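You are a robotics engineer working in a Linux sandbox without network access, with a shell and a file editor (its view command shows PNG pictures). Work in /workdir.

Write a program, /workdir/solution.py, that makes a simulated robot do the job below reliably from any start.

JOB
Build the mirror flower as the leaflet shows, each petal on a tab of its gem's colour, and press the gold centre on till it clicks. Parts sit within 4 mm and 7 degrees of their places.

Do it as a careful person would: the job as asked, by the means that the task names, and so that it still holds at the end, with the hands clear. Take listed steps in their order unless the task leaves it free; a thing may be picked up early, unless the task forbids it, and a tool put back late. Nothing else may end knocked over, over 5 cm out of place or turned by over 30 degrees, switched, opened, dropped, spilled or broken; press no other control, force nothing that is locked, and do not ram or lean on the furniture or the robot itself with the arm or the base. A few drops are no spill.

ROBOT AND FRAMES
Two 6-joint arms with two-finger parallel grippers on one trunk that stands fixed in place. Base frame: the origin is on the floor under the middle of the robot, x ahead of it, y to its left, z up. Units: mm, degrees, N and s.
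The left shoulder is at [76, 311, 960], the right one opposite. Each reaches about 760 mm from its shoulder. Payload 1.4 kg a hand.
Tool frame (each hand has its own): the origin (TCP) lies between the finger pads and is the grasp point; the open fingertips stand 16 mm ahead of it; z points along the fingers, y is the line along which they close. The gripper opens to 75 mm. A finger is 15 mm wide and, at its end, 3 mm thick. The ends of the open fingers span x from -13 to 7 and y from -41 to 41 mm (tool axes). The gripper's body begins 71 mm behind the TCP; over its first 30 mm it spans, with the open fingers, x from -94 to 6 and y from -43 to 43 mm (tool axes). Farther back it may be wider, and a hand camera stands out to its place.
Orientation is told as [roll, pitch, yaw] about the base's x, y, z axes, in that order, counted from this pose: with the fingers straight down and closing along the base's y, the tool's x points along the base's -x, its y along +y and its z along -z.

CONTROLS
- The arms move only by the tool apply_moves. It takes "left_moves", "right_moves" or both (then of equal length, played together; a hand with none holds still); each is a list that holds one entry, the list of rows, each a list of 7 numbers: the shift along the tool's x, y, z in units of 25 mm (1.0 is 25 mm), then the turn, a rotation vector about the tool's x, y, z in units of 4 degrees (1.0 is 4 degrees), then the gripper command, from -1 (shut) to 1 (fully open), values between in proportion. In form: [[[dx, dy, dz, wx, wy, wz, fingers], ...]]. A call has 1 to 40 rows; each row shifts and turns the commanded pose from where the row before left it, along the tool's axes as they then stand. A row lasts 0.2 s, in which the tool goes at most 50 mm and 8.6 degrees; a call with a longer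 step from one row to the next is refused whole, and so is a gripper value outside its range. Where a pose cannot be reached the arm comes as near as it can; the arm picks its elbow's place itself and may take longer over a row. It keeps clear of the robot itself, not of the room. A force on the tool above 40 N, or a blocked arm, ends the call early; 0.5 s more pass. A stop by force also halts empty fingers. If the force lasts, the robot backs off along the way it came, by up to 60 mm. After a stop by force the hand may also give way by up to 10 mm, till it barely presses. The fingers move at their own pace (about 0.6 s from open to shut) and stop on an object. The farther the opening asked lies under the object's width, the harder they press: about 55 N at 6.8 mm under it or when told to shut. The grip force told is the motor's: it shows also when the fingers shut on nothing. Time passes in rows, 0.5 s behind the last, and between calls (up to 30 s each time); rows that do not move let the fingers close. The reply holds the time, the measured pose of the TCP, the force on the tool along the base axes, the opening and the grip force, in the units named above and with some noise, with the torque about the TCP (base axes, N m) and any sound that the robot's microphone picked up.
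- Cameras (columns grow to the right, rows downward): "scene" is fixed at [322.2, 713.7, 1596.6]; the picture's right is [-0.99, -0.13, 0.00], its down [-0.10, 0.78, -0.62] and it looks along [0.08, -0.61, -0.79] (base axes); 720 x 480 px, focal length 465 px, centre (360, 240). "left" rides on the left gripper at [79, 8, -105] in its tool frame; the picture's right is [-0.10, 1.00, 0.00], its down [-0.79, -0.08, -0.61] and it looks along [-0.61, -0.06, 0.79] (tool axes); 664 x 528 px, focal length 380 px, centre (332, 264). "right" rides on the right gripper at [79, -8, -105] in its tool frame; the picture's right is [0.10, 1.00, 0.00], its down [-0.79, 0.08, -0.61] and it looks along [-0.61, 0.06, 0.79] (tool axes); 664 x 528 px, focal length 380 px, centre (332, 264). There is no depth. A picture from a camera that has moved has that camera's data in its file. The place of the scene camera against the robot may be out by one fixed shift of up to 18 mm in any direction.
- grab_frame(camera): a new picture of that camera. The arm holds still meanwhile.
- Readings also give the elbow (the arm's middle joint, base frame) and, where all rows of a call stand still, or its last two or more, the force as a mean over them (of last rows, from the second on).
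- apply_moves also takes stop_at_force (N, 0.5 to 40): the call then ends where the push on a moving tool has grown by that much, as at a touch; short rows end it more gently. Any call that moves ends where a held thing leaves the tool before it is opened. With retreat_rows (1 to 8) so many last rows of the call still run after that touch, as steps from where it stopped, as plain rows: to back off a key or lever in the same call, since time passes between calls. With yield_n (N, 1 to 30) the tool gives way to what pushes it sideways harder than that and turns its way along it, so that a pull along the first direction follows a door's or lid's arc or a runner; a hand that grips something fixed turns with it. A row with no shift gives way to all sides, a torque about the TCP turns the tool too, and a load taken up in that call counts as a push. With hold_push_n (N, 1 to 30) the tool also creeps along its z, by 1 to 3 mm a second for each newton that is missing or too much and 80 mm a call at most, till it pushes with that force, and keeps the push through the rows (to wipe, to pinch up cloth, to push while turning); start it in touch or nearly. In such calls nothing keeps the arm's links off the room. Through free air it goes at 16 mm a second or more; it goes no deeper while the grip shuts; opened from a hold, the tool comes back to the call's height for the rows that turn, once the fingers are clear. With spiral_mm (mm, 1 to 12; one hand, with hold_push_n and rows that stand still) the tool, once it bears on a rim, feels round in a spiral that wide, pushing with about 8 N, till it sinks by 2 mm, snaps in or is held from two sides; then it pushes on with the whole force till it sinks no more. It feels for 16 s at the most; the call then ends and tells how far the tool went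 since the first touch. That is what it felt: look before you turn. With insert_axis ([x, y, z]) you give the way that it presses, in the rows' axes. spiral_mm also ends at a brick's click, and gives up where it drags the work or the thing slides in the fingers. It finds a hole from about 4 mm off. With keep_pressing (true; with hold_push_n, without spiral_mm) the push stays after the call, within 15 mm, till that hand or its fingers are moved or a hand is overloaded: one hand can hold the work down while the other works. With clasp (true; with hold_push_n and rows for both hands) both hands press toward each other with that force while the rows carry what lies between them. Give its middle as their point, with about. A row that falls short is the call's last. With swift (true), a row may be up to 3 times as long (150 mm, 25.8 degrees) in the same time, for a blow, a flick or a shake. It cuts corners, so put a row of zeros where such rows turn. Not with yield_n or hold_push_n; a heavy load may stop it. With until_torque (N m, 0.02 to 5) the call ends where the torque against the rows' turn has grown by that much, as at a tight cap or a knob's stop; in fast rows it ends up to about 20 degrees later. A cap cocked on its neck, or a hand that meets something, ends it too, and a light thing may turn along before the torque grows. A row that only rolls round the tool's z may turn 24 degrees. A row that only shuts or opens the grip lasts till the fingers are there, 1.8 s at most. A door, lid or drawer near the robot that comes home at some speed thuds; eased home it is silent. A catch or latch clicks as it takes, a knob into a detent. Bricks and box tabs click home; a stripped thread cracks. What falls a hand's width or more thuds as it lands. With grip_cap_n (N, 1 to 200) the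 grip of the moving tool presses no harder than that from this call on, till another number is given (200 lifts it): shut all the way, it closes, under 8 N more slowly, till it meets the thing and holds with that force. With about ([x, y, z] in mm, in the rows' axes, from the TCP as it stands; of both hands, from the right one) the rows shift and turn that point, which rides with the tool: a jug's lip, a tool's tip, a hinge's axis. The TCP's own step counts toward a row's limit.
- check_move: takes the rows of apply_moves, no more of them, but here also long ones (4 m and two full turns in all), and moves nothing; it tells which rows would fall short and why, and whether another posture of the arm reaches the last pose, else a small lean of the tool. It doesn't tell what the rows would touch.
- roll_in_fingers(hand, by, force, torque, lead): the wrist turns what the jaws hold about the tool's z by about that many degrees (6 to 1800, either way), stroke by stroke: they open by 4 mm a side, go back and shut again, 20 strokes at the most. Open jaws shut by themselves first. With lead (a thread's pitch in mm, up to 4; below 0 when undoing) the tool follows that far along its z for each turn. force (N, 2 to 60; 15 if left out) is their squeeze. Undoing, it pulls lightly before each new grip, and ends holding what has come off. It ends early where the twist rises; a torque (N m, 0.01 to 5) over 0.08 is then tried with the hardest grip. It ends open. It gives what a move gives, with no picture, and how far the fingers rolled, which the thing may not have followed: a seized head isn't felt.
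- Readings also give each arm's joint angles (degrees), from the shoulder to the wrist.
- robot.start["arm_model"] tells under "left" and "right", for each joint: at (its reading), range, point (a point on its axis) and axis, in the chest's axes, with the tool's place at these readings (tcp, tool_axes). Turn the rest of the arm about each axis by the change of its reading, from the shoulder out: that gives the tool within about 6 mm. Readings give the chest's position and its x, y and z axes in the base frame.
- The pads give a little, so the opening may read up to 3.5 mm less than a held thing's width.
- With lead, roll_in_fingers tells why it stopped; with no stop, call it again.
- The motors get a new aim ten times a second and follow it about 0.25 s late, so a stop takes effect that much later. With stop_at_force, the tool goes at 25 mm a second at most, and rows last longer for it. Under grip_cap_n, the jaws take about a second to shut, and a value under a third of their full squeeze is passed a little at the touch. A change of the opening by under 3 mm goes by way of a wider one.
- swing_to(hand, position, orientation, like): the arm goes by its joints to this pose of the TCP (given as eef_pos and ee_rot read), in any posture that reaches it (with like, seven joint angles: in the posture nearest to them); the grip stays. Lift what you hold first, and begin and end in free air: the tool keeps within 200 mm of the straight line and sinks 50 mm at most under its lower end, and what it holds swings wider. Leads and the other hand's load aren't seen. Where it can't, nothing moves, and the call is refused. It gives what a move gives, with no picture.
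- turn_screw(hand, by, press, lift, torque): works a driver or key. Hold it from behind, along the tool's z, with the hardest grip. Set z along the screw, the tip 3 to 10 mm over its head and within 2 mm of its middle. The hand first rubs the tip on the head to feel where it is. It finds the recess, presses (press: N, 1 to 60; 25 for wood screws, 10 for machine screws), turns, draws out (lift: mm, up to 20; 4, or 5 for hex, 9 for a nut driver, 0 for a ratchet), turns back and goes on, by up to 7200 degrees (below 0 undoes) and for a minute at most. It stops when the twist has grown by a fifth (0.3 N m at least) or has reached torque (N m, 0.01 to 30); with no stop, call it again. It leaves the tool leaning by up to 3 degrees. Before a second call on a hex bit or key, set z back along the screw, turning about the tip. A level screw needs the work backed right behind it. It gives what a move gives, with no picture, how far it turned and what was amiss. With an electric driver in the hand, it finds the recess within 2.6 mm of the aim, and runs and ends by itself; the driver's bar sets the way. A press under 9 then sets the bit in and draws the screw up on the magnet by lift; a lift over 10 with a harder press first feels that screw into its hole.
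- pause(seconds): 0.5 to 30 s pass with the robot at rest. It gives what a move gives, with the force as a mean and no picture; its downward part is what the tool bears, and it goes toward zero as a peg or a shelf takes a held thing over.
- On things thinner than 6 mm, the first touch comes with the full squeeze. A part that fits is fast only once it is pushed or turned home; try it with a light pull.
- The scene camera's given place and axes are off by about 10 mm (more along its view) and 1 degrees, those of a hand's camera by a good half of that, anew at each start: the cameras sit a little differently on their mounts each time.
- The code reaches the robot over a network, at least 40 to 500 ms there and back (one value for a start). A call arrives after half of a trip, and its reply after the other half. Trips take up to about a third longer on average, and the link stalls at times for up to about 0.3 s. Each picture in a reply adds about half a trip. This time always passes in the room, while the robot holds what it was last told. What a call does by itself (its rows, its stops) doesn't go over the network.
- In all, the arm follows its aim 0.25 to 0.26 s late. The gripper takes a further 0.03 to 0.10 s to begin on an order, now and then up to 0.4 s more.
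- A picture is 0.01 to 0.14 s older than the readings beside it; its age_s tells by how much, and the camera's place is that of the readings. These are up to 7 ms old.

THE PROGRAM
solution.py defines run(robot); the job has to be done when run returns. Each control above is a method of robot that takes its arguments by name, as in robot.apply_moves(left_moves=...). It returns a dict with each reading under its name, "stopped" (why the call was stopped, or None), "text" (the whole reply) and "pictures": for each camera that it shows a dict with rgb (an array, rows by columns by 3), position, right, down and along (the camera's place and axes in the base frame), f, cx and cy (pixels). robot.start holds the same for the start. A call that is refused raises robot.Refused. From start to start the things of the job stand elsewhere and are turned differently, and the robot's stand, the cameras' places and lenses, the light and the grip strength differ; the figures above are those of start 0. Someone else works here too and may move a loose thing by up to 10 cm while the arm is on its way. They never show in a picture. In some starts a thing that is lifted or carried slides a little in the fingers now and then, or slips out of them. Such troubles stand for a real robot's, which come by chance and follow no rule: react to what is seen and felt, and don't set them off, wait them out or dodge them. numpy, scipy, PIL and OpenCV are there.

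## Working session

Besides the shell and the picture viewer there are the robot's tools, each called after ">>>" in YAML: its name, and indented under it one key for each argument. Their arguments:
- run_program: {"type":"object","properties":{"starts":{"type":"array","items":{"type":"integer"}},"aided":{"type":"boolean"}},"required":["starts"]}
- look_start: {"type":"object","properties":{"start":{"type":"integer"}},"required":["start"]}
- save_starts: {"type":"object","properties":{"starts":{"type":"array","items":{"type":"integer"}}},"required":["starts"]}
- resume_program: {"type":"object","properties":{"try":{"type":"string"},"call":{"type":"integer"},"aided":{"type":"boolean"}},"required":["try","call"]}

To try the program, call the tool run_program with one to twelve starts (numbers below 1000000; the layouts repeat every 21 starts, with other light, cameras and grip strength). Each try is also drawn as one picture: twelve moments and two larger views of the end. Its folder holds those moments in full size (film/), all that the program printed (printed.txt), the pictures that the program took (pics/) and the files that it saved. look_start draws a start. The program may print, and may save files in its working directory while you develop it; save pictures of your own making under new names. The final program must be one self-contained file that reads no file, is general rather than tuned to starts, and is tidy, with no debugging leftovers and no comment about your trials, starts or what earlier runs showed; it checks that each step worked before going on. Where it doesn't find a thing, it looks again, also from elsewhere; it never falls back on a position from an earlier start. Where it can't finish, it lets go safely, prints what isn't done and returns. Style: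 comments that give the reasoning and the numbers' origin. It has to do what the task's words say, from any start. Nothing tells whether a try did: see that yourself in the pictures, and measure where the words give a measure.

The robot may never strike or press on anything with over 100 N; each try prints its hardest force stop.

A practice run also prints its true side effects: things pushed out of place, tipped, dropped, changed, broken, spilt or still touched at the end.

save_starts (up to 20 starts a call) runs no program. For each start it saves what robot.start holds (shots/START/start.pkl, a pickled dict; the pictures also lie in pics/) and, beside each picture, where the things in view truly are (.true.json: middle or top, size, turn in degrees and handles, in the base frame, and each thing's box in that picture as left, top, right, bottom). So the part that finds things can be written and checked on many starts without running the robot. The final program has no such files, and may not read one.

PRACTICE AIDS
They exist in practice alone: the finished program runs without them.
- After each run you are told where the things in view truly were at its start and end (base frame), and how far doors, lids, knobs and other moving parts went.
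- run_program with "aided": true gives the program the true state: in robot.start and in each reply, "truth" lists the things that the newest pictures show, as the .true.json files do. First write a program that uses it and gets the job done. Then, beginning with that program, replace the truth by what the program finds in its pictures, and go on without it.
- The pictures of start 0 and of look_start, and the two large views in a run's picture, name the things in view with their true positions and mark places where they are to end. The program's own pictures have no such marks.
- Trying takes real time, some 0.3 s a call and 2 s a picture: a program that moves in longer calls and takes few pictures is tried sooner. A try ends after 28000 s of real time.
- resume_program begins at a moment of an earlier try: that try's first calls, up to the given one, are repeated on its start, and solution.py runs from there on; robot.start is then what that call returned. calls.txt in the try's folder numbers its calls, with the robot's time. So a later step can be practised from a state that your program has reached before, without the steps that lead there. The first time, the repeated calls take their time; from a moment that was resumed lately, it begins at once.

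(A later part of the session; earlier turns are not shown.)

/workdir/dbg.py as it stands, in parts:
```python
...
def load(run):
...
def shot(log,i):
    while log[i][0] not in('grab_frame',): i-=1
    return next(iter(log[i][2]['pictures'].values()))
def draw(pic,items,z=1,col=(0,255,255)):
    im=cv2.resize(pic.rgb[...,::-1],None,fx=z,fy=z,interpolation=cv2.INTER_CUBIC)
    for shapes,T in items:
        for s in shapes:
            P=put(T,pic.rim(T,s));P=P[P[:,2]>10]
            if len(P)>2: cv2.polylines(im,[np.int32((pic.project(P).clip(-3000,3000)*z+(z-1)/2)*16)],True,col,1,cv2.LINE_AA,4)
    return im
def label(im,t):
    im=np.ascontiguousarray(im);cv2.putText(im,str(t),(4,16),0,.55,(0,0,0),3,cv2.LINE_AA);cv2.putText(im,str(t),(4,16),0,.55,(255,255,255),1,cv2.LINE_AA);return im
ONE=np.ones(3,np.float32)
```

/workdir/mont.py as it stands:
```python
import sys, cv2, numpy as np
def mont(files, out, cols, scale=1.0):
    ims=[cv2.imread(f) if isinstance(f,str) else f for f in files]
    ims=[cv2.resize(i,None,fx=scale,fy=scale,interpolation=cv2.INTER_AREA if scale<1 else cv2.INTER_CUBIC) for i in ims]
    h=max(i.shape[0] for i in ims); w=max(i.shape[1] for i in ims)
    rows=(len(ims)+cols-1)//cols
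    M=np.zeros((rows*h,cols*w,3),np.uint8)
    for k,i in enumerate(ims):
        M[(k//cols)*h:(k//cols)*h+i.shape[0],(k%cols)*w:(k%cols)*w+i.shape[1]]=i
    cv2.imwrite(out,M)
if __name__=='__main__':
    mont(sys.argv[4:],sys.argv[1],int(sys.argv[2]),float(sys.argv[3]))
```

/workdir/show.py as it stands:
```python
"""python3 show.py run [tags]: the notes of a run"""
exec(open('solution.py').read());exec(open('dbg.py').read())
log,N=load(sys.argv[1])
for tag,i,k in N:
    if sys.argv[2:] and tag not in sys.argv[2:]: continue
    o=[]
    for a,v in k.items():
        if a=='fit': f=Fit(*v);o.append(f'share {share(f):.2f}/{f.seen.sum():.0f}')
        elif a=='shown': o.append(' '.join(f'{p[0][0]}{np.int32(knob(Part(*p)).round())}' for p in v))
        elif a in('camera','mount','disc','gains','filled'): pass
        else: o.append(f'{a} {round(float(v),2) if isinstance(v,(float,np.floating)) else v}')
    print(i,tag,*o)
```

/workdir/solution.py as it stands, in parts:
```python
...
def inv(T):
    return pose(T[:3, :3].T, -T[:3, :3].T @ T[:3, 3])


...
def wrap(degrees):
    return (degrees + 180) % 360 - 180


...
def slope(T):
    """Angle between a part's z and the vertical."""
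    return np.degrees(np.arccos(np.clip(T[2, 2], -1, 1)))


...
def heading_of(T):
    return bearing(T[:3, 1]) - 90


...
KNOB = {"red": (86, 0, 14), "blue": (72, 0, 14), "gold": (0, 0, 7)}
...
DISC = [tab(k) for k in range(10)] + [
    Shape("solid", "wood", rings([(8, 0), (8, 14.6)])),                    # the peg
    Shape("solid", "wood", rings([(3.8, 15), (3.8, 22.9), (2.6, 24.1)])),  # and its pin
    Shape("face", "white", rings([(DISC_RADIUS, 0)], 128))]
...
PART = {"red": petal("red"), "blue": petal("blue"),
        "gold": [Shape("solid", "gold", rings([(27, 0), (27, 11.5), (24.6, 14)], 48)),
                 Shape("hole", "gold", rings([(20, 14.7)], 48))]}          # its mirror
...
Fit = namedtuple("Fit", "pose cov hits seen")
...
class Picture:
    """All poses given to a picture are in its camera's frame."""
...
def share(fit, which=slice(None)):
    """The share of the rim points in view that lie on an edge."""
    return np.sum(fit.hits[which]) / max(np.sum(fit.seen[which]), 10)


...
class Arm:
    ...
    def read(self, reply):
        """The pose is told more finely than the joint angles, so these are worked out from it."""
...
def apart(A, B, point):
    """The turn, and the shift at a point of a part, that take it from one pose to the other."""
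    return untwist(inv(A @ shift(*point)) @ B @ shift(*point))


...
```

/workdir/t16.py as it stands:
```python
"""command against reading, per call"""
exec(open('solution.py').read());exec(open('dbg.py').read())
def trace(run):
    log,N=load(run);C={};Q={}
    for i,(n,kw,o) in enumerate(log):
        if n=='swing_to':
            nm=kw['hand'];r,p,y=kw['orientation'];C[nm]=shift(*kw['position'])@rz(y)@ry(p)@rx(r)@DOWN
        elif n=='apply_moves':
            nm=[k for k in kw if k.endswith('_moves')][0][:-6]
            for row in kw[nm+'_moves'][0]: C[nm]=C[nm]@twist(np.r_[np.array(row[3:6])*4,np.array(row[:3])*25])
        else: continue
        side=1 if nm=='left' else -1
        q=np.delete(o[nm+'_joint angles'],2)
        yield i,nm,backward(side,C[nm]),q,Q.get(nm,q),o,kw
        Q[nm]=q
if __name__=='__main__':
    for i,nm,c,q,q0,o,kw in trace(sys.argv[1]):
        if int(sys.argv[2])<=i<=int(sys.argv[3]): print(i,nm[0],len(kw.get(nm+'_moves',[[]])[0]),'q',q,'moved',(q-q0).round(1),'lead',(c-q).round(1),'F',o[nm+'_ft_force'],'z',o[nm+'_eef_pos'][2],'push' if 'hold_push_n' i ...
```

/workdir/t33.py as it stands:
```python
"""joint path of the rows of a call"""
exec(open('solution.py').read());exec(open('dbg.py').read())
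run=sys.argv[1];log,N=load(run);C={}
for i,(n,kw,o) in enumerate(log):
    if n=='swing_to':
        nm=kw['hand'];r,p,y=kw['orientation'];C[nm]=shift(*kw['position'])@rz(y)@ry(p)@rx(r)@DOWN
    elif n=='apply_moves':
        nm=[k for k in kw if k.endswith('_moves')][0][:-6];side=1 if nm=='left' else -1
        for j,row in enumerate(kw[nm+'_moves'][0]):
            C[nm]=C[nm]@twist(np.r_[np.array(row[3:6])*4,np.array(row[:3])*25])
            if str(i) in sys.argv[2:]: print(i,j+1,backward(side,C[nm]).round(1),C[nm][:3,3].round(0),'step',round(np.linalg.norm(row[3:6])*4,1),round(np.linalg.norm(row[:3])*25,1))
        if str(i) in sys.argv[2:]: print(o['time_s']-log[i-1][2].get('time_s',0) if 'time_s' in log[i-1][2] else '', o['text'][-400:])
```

```bash
cd /workdir; python3 show.py 025_start137 carry pick sunk inspect look | cut -c1-170 | head -150
```

```text
19 look b[ 446 -318  770] b[ 462 -142  770] b[ 620 -351  771] b[ 621 -140  771] g[ 341 -175  761]
37 look r[337 259 767] r[367 557 766] r[380 379 767] r[521 495 768] r[540 296 767]
37 carry text left red [366.54 556.99 765.54] -> 2 turn -15 lean 0 tilt 0/1
39 look r[369 560 759]
43 pick ok True
50 sunk went [-0.18 -0.45  0.02  1.76 -1.02 10.61]
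54 look 
54 carry text left red [337.14 259.15 766.59] -> 6 turn 75 lean 0 tilt 0/1
57 look r[338 258 765]
62 pick ok True
71 sunk went [ 0.4  -0.2  -0.11  1.42 -0.51 10.91]
75 look b[ 451 -108  768]
75 carry text left red [380.17 378.56 766.67] -> 8 turn 15 lean 20 tilt 0/1
77 look r[378 378 765] r[515 494 768] r[533 300 767]
81 pick ok True
90 sunk went [ 0.61  0.1  -0.19  0.58  1.44 11.89]
94 look b[ 454 -107  768] b[ 449 -276  771] b[ 621 -295  772]
94 carry text left red [532.77 299.62 767.04] -> 0 turn -15 lean 20 tilt 0/1
96 look r[542 297 764]
101 pick ok True
113 sunk went [ 0.69  0.3   0.27  0.19  0.37 12.08]
117 look b[613 -94 767]
117 carry text left red [514.67 494.06 767.75] -> 4 turn -75 lean 0 tilt 0/13
119 look r[524 498 765]
126 pick ok True
133 sunk went [ 0.27  0.33 -0.19 -0.03  0.15 11.01]
137 look 
139 inspect
141 look 
143 look b[ 447 -103  768] b[605 -91 768] b[ 612 -288  773]
145 look 
148 look b[ 440 -292  771] b[ 445 -117  769] b[ 612 -314  773] b[ 602 -103  769] g[ 327 -157  760]
150 look b[ 443 -290  771] b[ 449 -114  770] b[ 618 -311  773]
152 look b[ 334 -308  768] b[ 441 -290  771] b[ 446 -114  770] b[ 615 -311  773] b[ 604 -101  770] g[ 329 -155  759]
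152 carry text right blue [ 441.41 -290.02  770.64] -> 7 turn 45 lean 0 tilt 0/1
154 look b[ 336 -307  768] b[ 445 -289  767]
158 pick ok True
165 sunk went [-0.21  0.29 -0.45 -0.48 -0.28  9.06]
169 look 
169 carry text right blue [ 336.11 -307.36  767.88] -> 5 turn -45 lean 10 tilt 0/0
172 look b[ 338 -314  768]
177 pick ok True
183 sunk went [ 0.19  0.18 -0.24 -0.55 -0.13  9.1 ]
187 look 
187 carry text left blue [ 445.75 -114.38  770.19] -> 3 turn -45 lean 25 tilt 0/1
190 look b[ 450 -117  772]
197 pick ok True
206 sunk went [-0.01  0.22  0.42 -0.04  0.17 10.51]
210 look 
210 carry text right blue [ 603.83 -100.6   770.33] -> 9 turn 45 lean 30 tilt 0/0
213 look b[ 612 -109  769]
223 pick ok True
258 sunk went [16.71 -2.19  1.15 -0.6  65.56  3.77]
262 look r[486   7 788] b[536 -39 769]
265 look b[529 -39 780]
268 look b[527 -40 780] b[435 -14 799]
268 carry text left blue [434.57 -13.73 798.78] -> 1 turn -15 lean 20 tilt 0/28
271 look b[436  -4 798] b[530 -33 782]
277 pick ok True
287 sunk went [ 1.67  0.43 -0.32  0.84  0.58 10.56]
291 look 
291 carry text right blue [529.61 -32.59 782.06] -> 9 turn 45 lean 30 tilt 0/11
294 look b[529 -38 780]
298 pick ok True
314 sunk went [-0.22  1.01 -0.02 -2.04  0.24  3.13]
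323 sunk went [-1.07 -0.79  0.86 -1.36 -0.57  2.92]
333 sunk went [-0.65  0.32  0.2  -1.99 -0.01  3.53]
337 look b[532  30 786]
340 look r[488  12 785]
343 look b[530  28 787]
343 carry text left blue [529.8   28.42 787.19] -> 9 turn 15 lean 30 tilt 0/10
346 look b[531  34 789] b[ 616 -293  774]
351 pick ok True
371 sunk went [ 0.46  0.46  0.6  -0.46  0.43  4.43]
375 look b[535  33 783] b[ 615 -287  776]
378 look r[488  14 788] b[533  32 787] b[ 617 -293  777]
381 look r[487  14 789] b[531  32 788]
381 carry text left blue [531.3   32.14 788.18] -> 9 turn 15 lean 30 tilt 0/11
383 look b[531  32 789] b[ 609 -284  778]
387 pick ok True
393 sunk went [ 0.27  0.41 -0.07  0.42 -0.05  3.9 ]
397 look b[ 605 -278  780]
400 look r[488  14 788] b[530  34 791] b[ 610 -284  781]
403 look r[487  15 789] b[530  33 791]
403 carry text left blue [529.67  33.39 790.66] -> 9 turn 15 lean 30 tilt 0/13
405 look b[532  32 789] b[ 605 -272  782]
412 pick ok True
424 sunk went [ 1.11 -1.34 -0.58 -1.09 -0.18  5.68]
428 look b[530  34 791] b[ 624 -308  769]
431 look b[531  32 790] b[ 621 -306  770]
434 look r[490  12 782] b[531  33 790]
434 carry text left blue [530.67  33.02 789.5 ] -> 9 turn 15 lean 30 tilt 0/12
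436 look b[531  32 789] b[ 616 -298  772]
443 pick ok True
450 sunk went [ 1.53  0.02 -0.27 -0.71 -0.61  4.23]
454 look b[ 618 -296  773]
457 look r[487  13 788] b[530  33 791] b[ 616 -299  774]
460 look r[487  14 789] b[529  33 791]
460 carry text left blue [529.44  32.59 790.78] -> 9 turn 15 lean 30 tilt 0/13
462 look b[532  32 788] b[ 613 -286  775]
469 pick ok True
480 sunk went [ 1.95 -0.46 -0.32 -1.45  0.23  5.54]
484 look b[535  32 783] b[ 611 -281  777]
487 look b[532  31 787] b[ 612 -291  778]
490 look r[491  12 781] b[532  33 788]
490 carry text left blue [531.6   32.54 787.78] -> 9 turn 15 lean 30 tilt 0/11
492 look b[531  31 788] b[ 607 -280  779]
499 pick ok True
508 sunk went [ 0.66  0.38 -0.56 -0.05 -0.74  4.24]
512 look b[ 604 -269  781]
515 look b[529  33 790] b[ 608 -283  781]
518 look r[491  11 780] b[529  32 791]
518 carry text left blue [528.87  32.14 790.7 ] -> 9 turn 15 lean 30 tilt 0/13
520 look b[531  31 789] b[ 603 -270  783]
527 pick ok True
534 sunk went [ 1.1  -0.13 -0.31 -1.71 -0.37  4.55]
538 look b[530  34 790] b[ 624 -305  768]
541 look r[487  13 788] b[530  33 790] b[ 620 -306  770]
544 look r[487  13 788] b[530  32 789]
544 carry text left blue [530.2   31.81 789.23] -> 9 turn 15 lean 30 tilt 0/12
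546 look b[531  30 788] b[ 617 -301  771]
550 pick ok True
557 sunk went [ 1.25 -0.15 -0.41 -1.31 -0.87  4.64]
561 look b[536  31 783] b[ 617 -294  773]
564 look r[487  12 788] b[532  30 786] b[ 615 -297  774]
567 look r[488  13 788] b[532  32 787]
567 carry text left blue [531.89  32.08 787.26] -> 9 turn 15 lean 30 tilt 0/11
569 look b[531  30 788] b[ 611 -288  775]
573 pick ok True
583 sunk went [ 1.67 -0.19 -0.31 -1.14 -0.83  5.23]
587 look b[536  31 782] b[ 611 -282  776]
590 look r[488  12 791] b[532  30 786] b[ 611 -293  777]
593 look r[492  11 781] b[532  32 787]
593 carry text left blue [532.14  31.66 787.33] -> 9 turn 15 lean 30 tilt 0/11
595 look b[532  31 788] b[ 607 -277  779]
600 pick ok True
608 sunk went [ 1.58 -0.51 -0.21 -1.67 -0.46  5.31]
612 look b[ 624 -306  768]
615 look r[491   9 782] b[531  30 789] b[ 620 -306  770]
618 look r[488  11 786] b[531  30 789]
618 carry text right blue [531.07  29.87 789.08] -> 9 turn 75 lean 30 tilt 0/17
621 look r[490  10 786] b[534  26 787]
625 pick ok True
639 sunk went [-0.74  0.52 -0.11  0.26 -1.44  2.91]
648 sunk went [-0.27 -0.91 -0.61 -0.35 -1.11  2.94]
656 sunk went [-0.27 -0.63 -0.49 -1.02 -0.86  3.24]
669 look b[ 619 -314  770] b[ 537 -130  766]
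669 carry text right blue [ 537.37 -129.94  766.5 ] -> 9 turn 45 lean 30 tilt 0/0
671 look b[ 538 -129  766]
675 pick ok True
```

View /workdir/runs/025_start137/film.png

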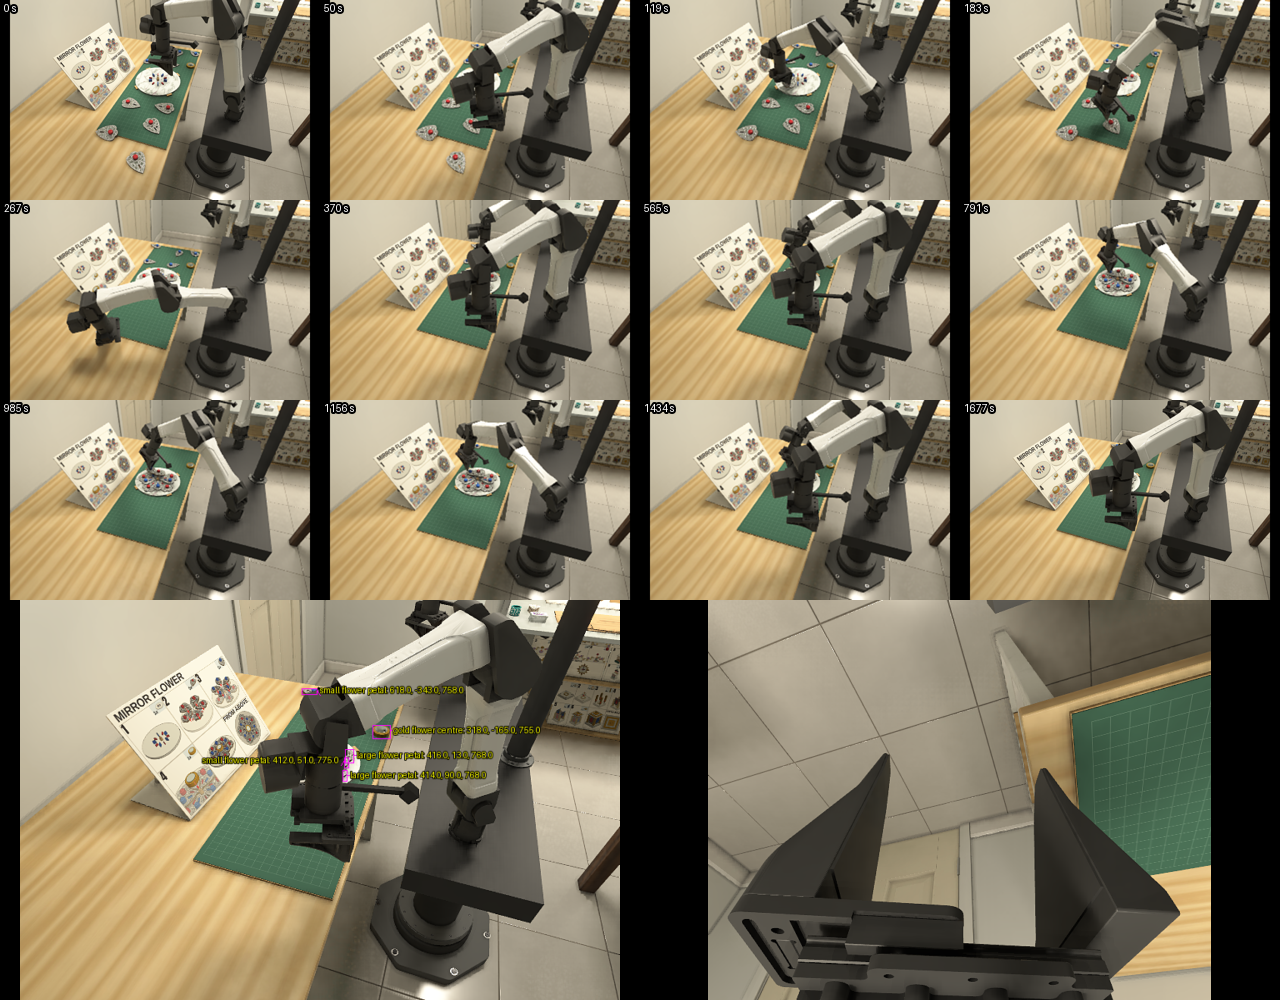

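```bash
cd /workdir; python3 t16.py 025_start137 210 262 | cut -c1-200; python3 show.py 025_start137 find_disc travel bearings | sed -n '/^2[1-6][0-9] /p' | cut -c1-150;  python3 - <<'E'
exec(open('solution.py').read());exec(open('dbg.py').read())
log,N=load('025_start137');ims=[];prev=None
for t,i,k in N:
    if t=='held' and 220<i<262:
        print(i,share(Fit(*k['fit'])),None if prev is None else apart(prev,k['held'],KNOB[k['kind']]));prev=k['held']
        pic=Picture(shot(log,i),ONE);items=[(PART[k['kind']],inv(k['mount'])@k['held'])]+[(DISC,kk['fit'][0]) for tt,j,kk in N if j==i and tt=='find_disc']
        ims.append(label(draw(pic,items,1),i))
mont(ims,'v.png',3,1)
E
```

```text
211 l 27 q [-37.1   5.5 108.1  61.9  91.6 -23.6] moved [ -68.9  -30.    18.2   11.7  -24.6 -113.1] lead [-0.1 -1.7  0.8  1.6  0.8 -0.4] F [6.6, 4.7, 1.4] z 937.6 
212 r 28 q [ 15.   68.9  36.2  56.   69.1 -36.4] moved [ 55.   62.4 -71.3 -15.  -20.9 -20.8] lead [ 0.2  2.   0.  -0.7 -1.  -0.7] F [-0.6, -0.2, 2.5] z 811.9 
214 r 9 q [ 13.6  74.   30.4  55.7  69.3 -36.7] moved [-1.4  5.1 -5.8 -0.3  0.2 -0.3] lead [-0.5  0.5  3.  -2.6  0.7 -0.8] F [-0.4, 0.7, 3.1] z 792.9 
215 r 4 q [ 13.6  75.5  32.3  56.8  69.7 -36.9] moved [ 0.   1.5  1.9  1.1  0.4 -0.2] lead [-0.5 -0.   1.1  0.7  0.5 -0.6] F [-4.4, 0.8, 1.3] z 768.2 
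216 r 5 q [ 13.5  72.5  35.6  54.5  69.7 -36.9] moved [-0.1 -3.   3.3 -2.3  0.   0. ] lead [-0.4  0.1 -2.2  0.6  0.5 -0.6] F [-0.1, 0.9, -1.8] z 781.6 
217 r 4 q [ 13.5  74.   31.7  54.3  69.5 -36.8] moved [ 0.   1.5 -3.9 -0.2 -0.2  0.1] lead [-0.4 -1.4  1.7 -1.6 -0.6 -0.7] F [4.1, 1.8, -0.3] z 788.1 
218 r 10 q [ 13.5  71.3  39.6  50.4  69.4 -36.8] moved [ 0.  -2.7  7.9 -3.9 -0.1  0. ] lead [-0.3  0.3 -2.  -0.6 -0.8  0.4] F [-6.8, -1.6, -0.9] z 775.8 
219 r 4 q [ 13.5  71.6  38.9  48.7  69.2 -36.7] moved [ 0.   0.3 -0.7 -1.7 -0.2  0.1] lead [-0.3  1.  -1.3 -0.1 -0.4  0.3] F [-12.6, -2.1, 0.0] z 777.6 
220 r 4 q [ 13.5  72.   39.1  49.6  69.3 -36.6] moved [0.  0.4 0.2 0.9 0.1 0.1] lead [-0.3  1.2 -1.5  0.5 -0.5  0.3] F [-10.3, -1.9, -0.1] z 772.3 
221 r 4 q [ 13.5  72.5  39.4  49.4  69.6 -36.6] moved [ 0.   0.5  0.3 -0.2  0.3  0. ] lead [-0.3  0.6 -1.8  0.7  0.3  0.3] F [-6.7, -1.0, -0.9] z 766.2 
222 r 3 q [ 13.5  72.1  40.1  49.   69.6 -36.6] moved [ 0.  -0.4  0.7 -0.4  0.   0. ] lead [-0.3  1.  -2.5  1.1  0.3  0.3] F [-3.1, -0.9, 0.3] z 766.3 
223 r 9 q [ 13.5  71.7  27.   61.4  69.5 -36.6] moved [  0.   -0.4 -13.1  12.4  -0.1   0. ] lead [-0.3 -3.4  3.8 -1.4  0.4  0.3] F [12.8, 3.0, -0.9] z 828.8 
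225 r 19 q [ 32.3  57.8  56.9  49.4 109.4  20.2] moved [ 18.8 -13.9  29.9 -12.   39.9  56.8] lead [ 2.8  3.2 -0.8 -8.1 -7.1  4.6] F [-5.2, -13.0, 7.3] z 814.2 
226 r 0 q [ 32.1  57.9  56.9  49.4 110.3  19.9] moved [-0.2  0.1  0.   0.   0.9 -0.3] lead [ 0.2 -0.  -0.   0.  -0.9  0.3] F [0.9, 0.0, -0.3] z 814.6 
227 r 2 q [ 32.   57.8  57.   49.4 110.3  19.9] moved [-0.1 -0.1  0.1  0.   0.   0. ] lead [ 0.3  0.1 -0.1  0.  -0.9  0.3] F [2.5, 0.6, 1.2] z 815.0 
229 r 18 q [ 32.2  58.6  56.4  49.5 109.6  20.3] moved [ 0.2  0.8 -0.6  0.1 -0.7  0.4] lead [ 3.1  3.2 -1.3 -9.7 -9.8  4.5] F [-7.8, -15.9, 8.6] z 810.7 
230 r 8 q [ 33.1  60.1  53.6  51.6 112.   20.2] moved [ 0.9  1.5 -2.8  2.1  2.4 -0.1] lead [ 3.7  2.6 -1.2 -8.5 -8.4  3.9] F [-11.9, -20.7, 5.9] z 811.4 
231 r 8 q [ 33.6  61.8  50.4  54.1 113.5  20.1] moved [ 0.5  1.7 -3.2  2.5  1.5 -0.1] lead [ 3.7  2.  -0.5 -9.  -8.4  4. ] F [-5.1, -15.1, 6.7] z 812.0 
232 r 8 q [ 33.9  62.6  48.6  55.4 114.2  20.1] moved [ 0.3  0.8 -1.8  1.3  0.7  0. ] lead [ 3.6  2.7 -1.8 -7.8 -8.3  4. ] F [-12.7, -20.2, 5.6] z 813.9 
233 r 7 q [ 34.   63.6  46.4  57.  114.5  20.1] moved [ 0.1  1.  -2.2  1.6  0.3  0. ] lead [ 3.7  2.4 -1.2 -8.2 -8.1  4.1] F [-8.0, -16.0, 5.8] z 815.6 
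235 r 24 q [ 32.9  58.7  55.9  48.9 110.4  20.3] moved [-1.1 -4.9  9.5 -8.1 -4.1  0.2] lead [  2.7  -0.7   0.9  -9.  -10.8   4.9] F [10.6, -2.2, 5.1] z 812.6 
236 r 8 q [ 33.7  59.6  54.3  50.2 112.3  20.2] moved [ 0.8  0.9 -1.6  1.3  1.9 -0.1] lead [ 3.6  3.  -1.9 -7.1 -8.2  4.2] F [-10.8, -17.7, 6.0] z 813.3 
237 r 7 q [ 34.2  61.   50.9  52.8 113.   20.1] moved [ 0.5  1.4 -3.4  2.6  0.7 -0.1] lead [ 3.5  2.3 -0.1 -8.5 -7.7  4.3] F [-12.3, -18.9, 6.3] z 816.6 
238 r 7 q [ 34.5  61.8  49.3  54.  113.3  20.1] moved [ 0.3  0.8 -1.6  1.2  0.3  0. ] lead [ 3.3  3.  -1.6 -7.2 -7.6  4.3] F [-13.0, -20.1, 5.8] z 817.5 
239 r 7 q [ 34.8  63.2  46.4  56.3 113.5  20.1] moved [ 0.3  1.4 -2.9  2.3  0.2  0. ] lead [ 3.1  2.4 -0.3 -8.3 -7.6  4.3] F [-8.4, -14.7, 6.3] z 818.1 
241 r 23 q [ 33.6  57.4  58.2  47.  109.9  20.3] moved [-1.2 -5.8 11.8 -9.3 -3.6  0.2] lead [ 2.2 -0.6  1.4 -9.7 -9.2  4.8] F [8.1, -1.5, 5.3] z 813.0 
242 r 8 q [ 34.1  58.5  56.2  48.4 111.1  20.2] moved [ 0.5  1.1 -2.   1.4  1.2 -0.1] lead [ 3.2  3.2 -1.7 -7.5 -6.7  4.1] F [-11.6, -17.3, 6.2] z 813.5 
243 r 7 q [ 34.3  59.7  53.7  50.3 111.8  20.2] moved [ 0.2  1.2 -2.5  1.9  0.7  0. ] lead [ 3.2  2.8 -0.8 -8.1 -6.7  4.1] F [-7.7, -15.7, 6.7] z 814.3 
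244 r 7 q [ 34.5  60.7  51.7  51.9 112.4  20.2] moved [ 0.2  1.  -2.   1.6  0.6  0. ] lead [ 3.1  3.  -1.4 -7.5 -6.9  4.1] F [-8.7, -16.4, 6.5] z 814.8 
245 r 7 q [ 34.6  62.3  48.7  54.  112.6  20.1] moved [ 0.1  1.6 -3.   2.1  0.2 -0.1] lead [ 3.1  2.2 -0.1 -8.3 -6.8  4.2] F [-13.3, -20.0, 5.9] z 815.1 
247 r 21 q [ 33.5  57.4  58.8  46.  109.7  20.3] moved [-1.1 -4.9 10.1 -8.  -2.9  0.2] lead [ 2.3 -0.7  1.  -9.  -9.   4.7] F [9.9, -0.2, 4.6] z 811.4 
248 r 8 q [ 34.1  58.8  56.2  47.9 111.   20.2] moved [ 0.6  1.4 -2.6  1.9  1.3 -0.1] lead [ 3.2  2.6 -0.9 -7.8 -6.7  4. ] F [-12.3, -19.3, 7.1] z 811.2 
249 r 7 q [ 34.4  60.1  53.3  50.1 111.8  20.1] moved [ 0.3  1.3 -2.9  2.2  0.8 -0.1] lead [ 3.1  2.4 -0.4 -8.  -6.7  4.1] F [-13.2, -18.7, 6.8] z 812.9 
250 r 7 q [ 34.4  61.3  51.1  51.8 111.9  20.1] moved [ 0.   1.2 -2.2  1.7  0.1  0. ] lead [ 3.3  2.5 -0.9 -7.5 -6.3  4.1] F [-14.1, -19.0, 5.0] z 813.1 
251 r 7 q [ 34.6  62.1  49.4  53.1 112.1  20.1] moved [ 0.2  0.8 -1.7  1.3  0.2  0. ] lead [ 3.1  2.6 -1.2 -7.1 -6.5  4.1] F [-12.2, -20.3, 5.4] z 813.3 
253 r 23 q [ 34.   56.3  61.4  43.2 110.2  20.3] moved [-0.6 -5.8 12.  -9.9 -1.9  0.2] lead [ 2.1 -0.9  1.4 -9.  -8.4  5. ] F [9.4, -0.2, 4.7] z 809.8 
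254 r 8 q [ 34.2  57.3  59.6  44.6 111.   20.2] moved [ 0.2  1.  -1.8  1.4  0.8 -0.1] lead [ 3.3  2.9 -1.5 -7.2 -5.9  4.1] F [-12.1, -17.8, 6.1] z 809.1 
255 r 7 q [ 34.5  58.5  57.5  46.4 111.5  20.1] moved [ 0.3  1.2 -2.1  1.8  0.5 -0.1] lead [ 3.1  2.5 -1.1 -7.5 -6.   4.2] F [-11.1, -18.5, 6.3] z 809.1 
256 r 7 q [ 34.7  59.5  55.4  48.1 112.1  20.1] moved [ 0.2  1.  -2.1  1.7  0.6  0. ] lead [ 3.   2.4 -1.2 -7.3 -6.2  4.2] F [-10.5, -17.8, 4.8] z 809.4 
257 r 7 q [ 34.8  60.   54.3  49.1 112.2  20.1] moved [ 0.1  0.5 -1.1  1.   0.1  0. ] lead [ 3.   2.8 -2.  -6.7 -6.   4.3] F [-9.2, -16.4, 4.8] z 809.8 
258 r 22 q [ 34.3  61.9  54.2  49.6 113.5  19.3] moved [-0.5  1.9 -0.1  0.5  1.3 -0.8] lead [ 0.2  2.2  1.9 -2.6 -1.1  0.7] F [1.6, 1.4, 6.4] z 795.0 
259 r 1 q [ 34.2  62.   54.   49.6 113.6  19.2] moved [-0.1  0.1 -0.2  0.   0.1 -0.1] lead [ 0.2  1.   1.2 -1.4 -0.6  0.4] F [-1.5, -0.9, 3.6] z 795.2 
260 r 3 q [ 34.2  61.9  54.1  49.5 113.6  19.2] moved [ 0.  -0.1  0.1 -0.1  0.   0. ] lead [ 0.2  1.1  1.1 -1.3 -0.6  0.4] F [0.4, 0.6, 2.4] z 795.1 
261 r 8 q [ 34.2  60.2  46.7  58.7 113.5  19.2] moved [ 0.  -1.7 -7.4  9.2 -0.1  0. ] lead [ 0.2 -2.4 -0.2  0.6 -0.5  0.4] F [-0.2, -0.2, -4.0] z 841.7 
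210 find_disc share 0.87/431 change [ 0.23  0.06  0.11 -0.49  2.46  0.21]
211 travel off [ 0.41  0.4   0.09  0.46 -0.34  0.28]
212 travel off [-0.32  0.81 -0.87  0.67  0.01 -0.06]
225 bearings
227 travel off [ 2.59  1.64 -1.67 -6.69 -9.16  4.2 ]
228 find_disc share 0.83/208 change [-0.13  0.5   0.26 -2.08  1.71 -0.19]
234 find_disc share 0.83/209 change [ 0.4   0.65  0.17 -3.62  5.64  1.44]
240 find_disc share 0.78/244 change [ 0.02  0.54  0.24 -1.87  3.19  0.61]
246 find_disc share 0.79/244 change [-0.05  0.39  0.22 -1.45  2.77  0.63]
252 find_disc share 0.74/250 change [-0.15  0.3   0.18 -0.94  2.25  0.64]
263 travel off [ 0.31 -1.1   2.17 -1.17  0.35  0.04]
266 travel off [ 0.11 -0.66  0.87  0.11  0.32  0.23]
269 travel off [-0.14  0.4   0.46 -0.06 -0.19  0.17]
224 0.795 None
228 0.79 [ 0.02  0.02 -0.01 -0.01 -0.01 -0.02]
234 0.84 [-0.03  0.08 -0.05  0.    0.02  0.02]
240 0.815 [-0.74  1.24  0.43  0.19  0.25 -0.4 ]
246 0.7788944723618091 [-0.04  0.11 -0.07  0.01  0.03  0.04]
252 0.7908163265306123 [-0.96  1.05  0.48  0.15 -0.   -0.04]
```

View /workdir/v.png

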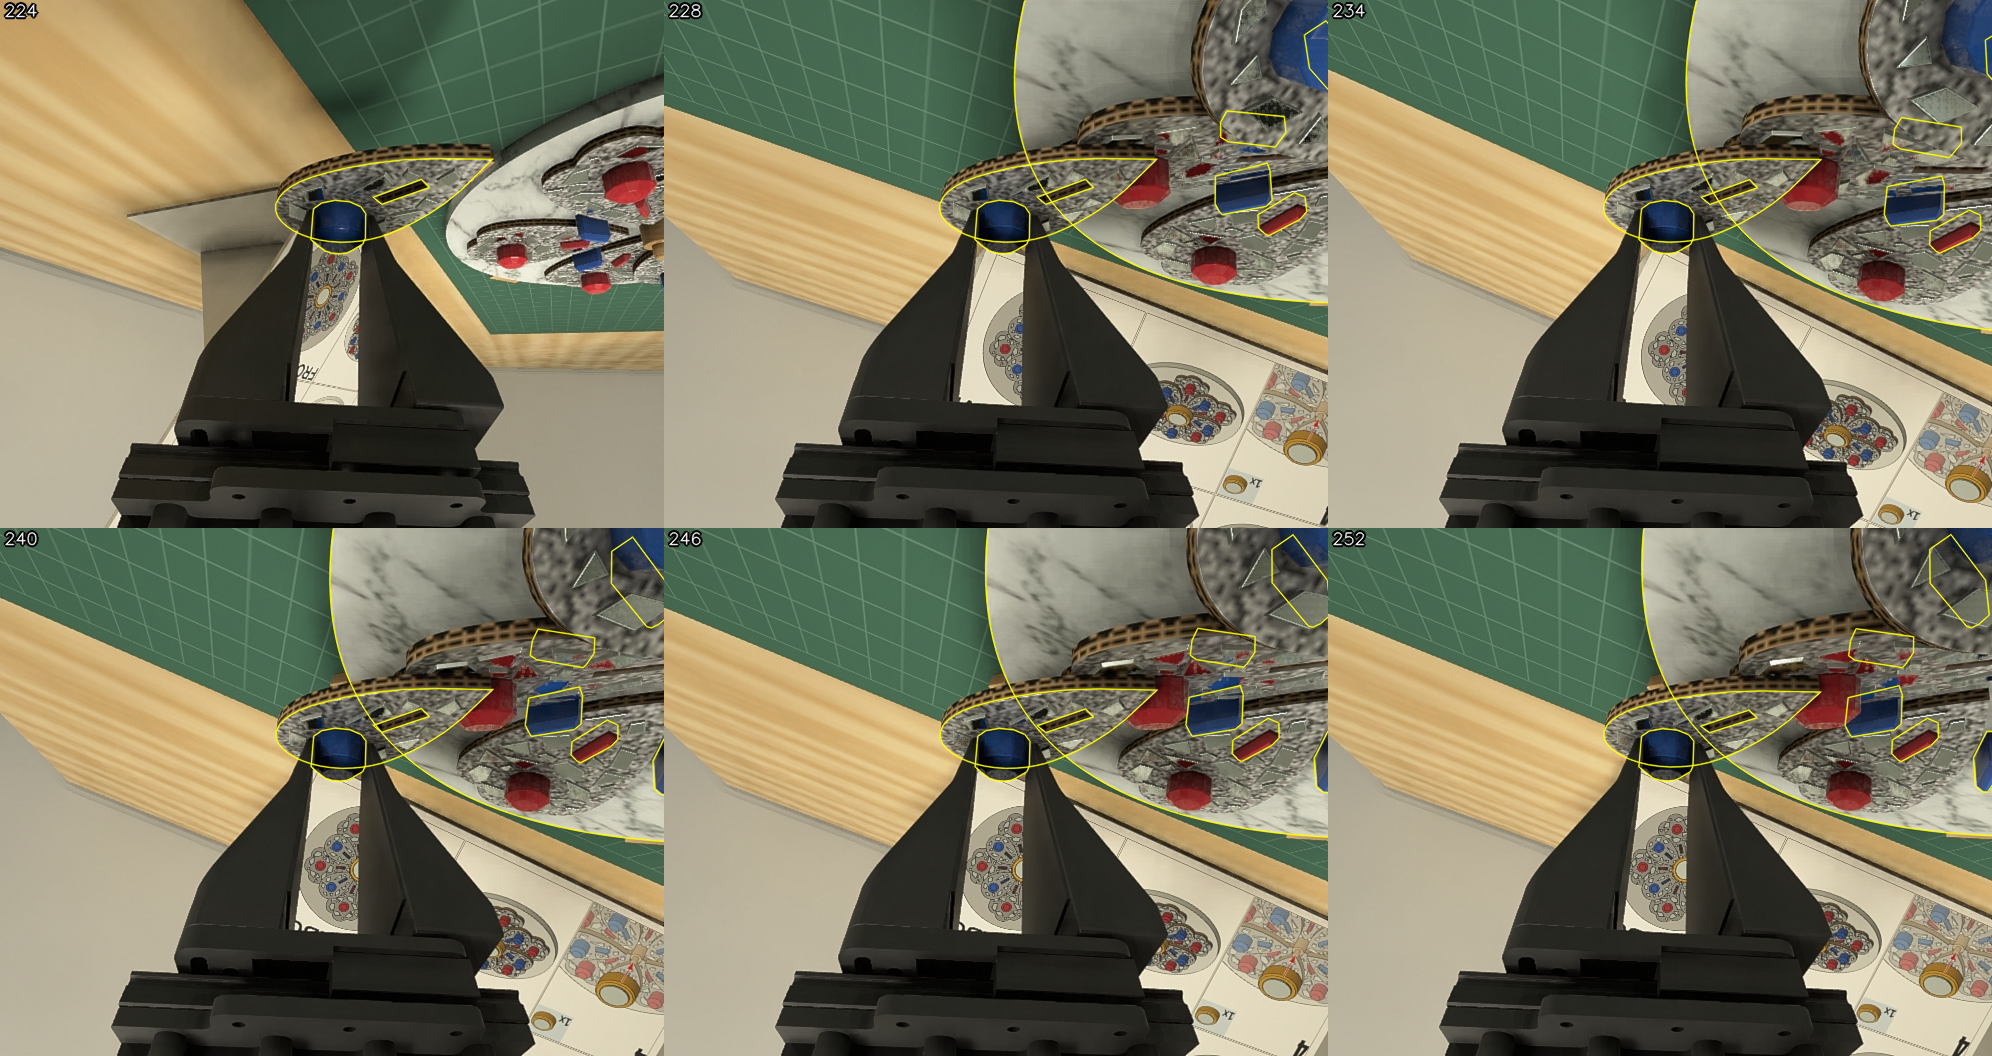

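```bash
cd /workdir; python3 t33.py 025_start137 225 | head -22; python3 - <<'E'
exec(open('solution.py').read());exec(open('dbg.py').read())
for run,idx in (('025_start137',(213,224,228,234,252,262)),('016_start53',(240,242,246))):
    log,N=load(run)
    for i in idx:
        s=shot(log,i);j=i
        while 'right_eef_pos' not in log[j][2]: j-=1
        o=log[j][2];print(run,i,'cam',np.round(s['position']),'tcp',o['right_eef_pos'],o['right_ee_rot'],'torque',o['right_wrist_torque'],'F',o['right_ft_force'])
    for t,i,k in N:
        if t=='held' and idx[0]<=i<=idx[-1] and 'held' in k: print(i,'grasp lean',180-slope(inv(k['held'])),'turn',wrap(heading_of(inv(k['held']))))
log,N=load('025_start137')
mont([label(shot(log,i)['rgb'][...,::-1],i) for i in (210,213,228,262,265,268)],'v.png',3,1)
E
ls runs/025_start137/film; sed -n 223,227p runs/025_start137/calls.txt; sed -n 258,259p runs/025_start137/calls.txt
```

```text
225 1 [ 14.5  67.3  32.6  57.6  71.  -35.1] [ 608. -127.  844.] step 1.5 11.6
225 2 [ 15.2  66.9  33.4  56.4  72.  -32.7] [ 607. -121.  844.] step 1.7 6.1
225 3 [ 16.5  64.5  38.1  53.   73.8 -28.9] [ 603. -112.  844.] step 2.8 9.8
225 4 [ 18.1  62.2  42.8  49.6  76.2 -24. ] [ 597. -101.  844.] step 3.7 12.9
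225 5 [ 20.1  60.2  46.8  46.5  79.2 -18.2] [590. -87. 844.] step 4.4 15.3
225 6 [ 22.3  58.5  50.1  44.   82.6 -11.8] [581. -73. 844.] step 4.9 17.0
225 7 [24.6 57.2 52.5 42.4 86.2 -5.2] [572. -58. 844.] step 5.2 17.8
225 8 [27.  56.4 54.  41.6 89.9  1.4] [563. -43. 844.] step 5.2 17.7
225 9 [29.2 56.  54.6 41.7 93.4  7.7] [553. -29. 844.] step 4.9 16.7
225 10 [31.2 55.9 54.7 44.6 96.5 13.4] [536. -22. 842.] step 5.0 18.5
225 11 [32.8 56.5 52.6 45.6 99.  18.1] [534.  -9. 847.] step 3.9 14.4
225 12 [ 34.1  57.7  52.1  46.5 100.8  21.7] [527.  -3. 838.] step 3.0 13.6
225 13 [ 34.8  58.8  51.7  47.2 101.9  24. ] [521.   0. 829.] step 2.0 10.7
225 14 [ 35.1  59.3  51.6  47.4 102.3  24.8] [519.   1. 826.] step 0.7 4.0
225 15 [ 35.1  60.5  54.8  43.1 102.3  24.8] [519.   1. 802.] step 0.1 23.9
225 16 [ 35.1  61.   56.1  41.3 102.3  24.8] [518.   1. 792.] step 0.0 9.8
225 17 [ 35.1  61.   56.1  41.3 102.3  24.8] [518.   1. 792.] step 0.0 0.0
225 18 [ 35.1  61.   56.1  41.3 102.3  24.8] [518.   1. 792.] step 0.0 0.0
225 19 [ 35.1  61.   56.1  41.3 102.3  24.8] [518.   1. 792.] step 0.0 0.0
 .3]
right_mean force: [-3.75, -11.88, 7.23]
right_wrist_torque: [-0.14, 0.28, 0.27]
025_start137 213 cam [ 538. -226.  867.] tcp [594.1, -120.4, 811.9] [5.1, -27.5, 53.7] torque [-0.12, 0.14, -0.12] F [-0.6, -0.2, 2.5]
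025_start137 224 cam [ 546. -238.  883.] tcp [606.6, -134.4, 828.8] [4.0, -28.0, 52.7] torque [0.02, -0.06, 0.03] F [12.8, 3.0, -0.9]
025_start137 228 cam [407. -70. 881.] tcp [520.0, -63.9, 815.0] [-13.8, -21.7, 12.0] torque [0.1, -0.05, 0.02] F [2.5, 0.6, 1.2]
025_start137 234 cam [408. -57. 883.] tcp [521.2, -55.1, 815.6] [-18.8, -20.6, 14.5] torque [-0.1, 0.22, 0.2] F [-8.0, -16.0, 5.8]
025_start137 252 cam [406. -50. 879.] tcp [520.5, -42.0, 813.3] [-15.6, -22.0, 14.5] torque [0.13, 0.12, 0.32] F [-12.2, -20.3, 5.4]
025_start137 262 cam [405. -59. 908.] tcp [518.9, -52.8, 841.7] [-17.7, -21.1, 15.3] torque [-0.04, -0.15, -0.02] F [-0.2, -0.2, -4.0]
224 grasp lean 29.464729263316855 turn 45.940508768535494
228 grasp lean 29.467241906934362 turn 45.95129345436925
234 grasp lean 29.544454840626656 turn 46.00500115199992
240 grasp lean 30.940498324650775 turn 45.568438656782774
246 grasp lean 31.04610376986747 turn 45.63805886119229
252 grasp lean 32.470287856180136 turn 45.14700214487405
016_start53 240 cam [ 547. -240.  879.] tcp [608.1, -135.4, 826.6] [3.9, -28.1, 52.9] torque [0.04, -0.02, -0.01] F [12.4, 3.9, -1.9]
016_start53 242 cam [399. -72. 865.] tcp [509.9, -68.7, 794.8] [-14.2, -19.7, 11.3] torque [0.03, -0.01, 0.18] F [-13.8, -19.0, 2.5]
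016_start53 246 cam [399. -72. 865.] tcp [511.2, -64.0, 801.4] [-20.5, -18.4, 14.5] torque [-0.13, 0.1, 0.15] F [-9.1, -19.3, 3.2]
00_0s.png
01_50s.png
02_119s.png
03_183s.png
04_267s.png
05_370s.png
06_565s.png
07_791s.png
08_985s.png
09_1156s.png
10_1434s.png
11_1677s.png
223 502.3 s apply_moves
224 502.4 s grab_frame
225 507.2 s apply_moves
226 508.1 s swing_to
227 509.2 s apply_moves
258 586.2 s apply_moves
259 587.0 s apply_moves
```

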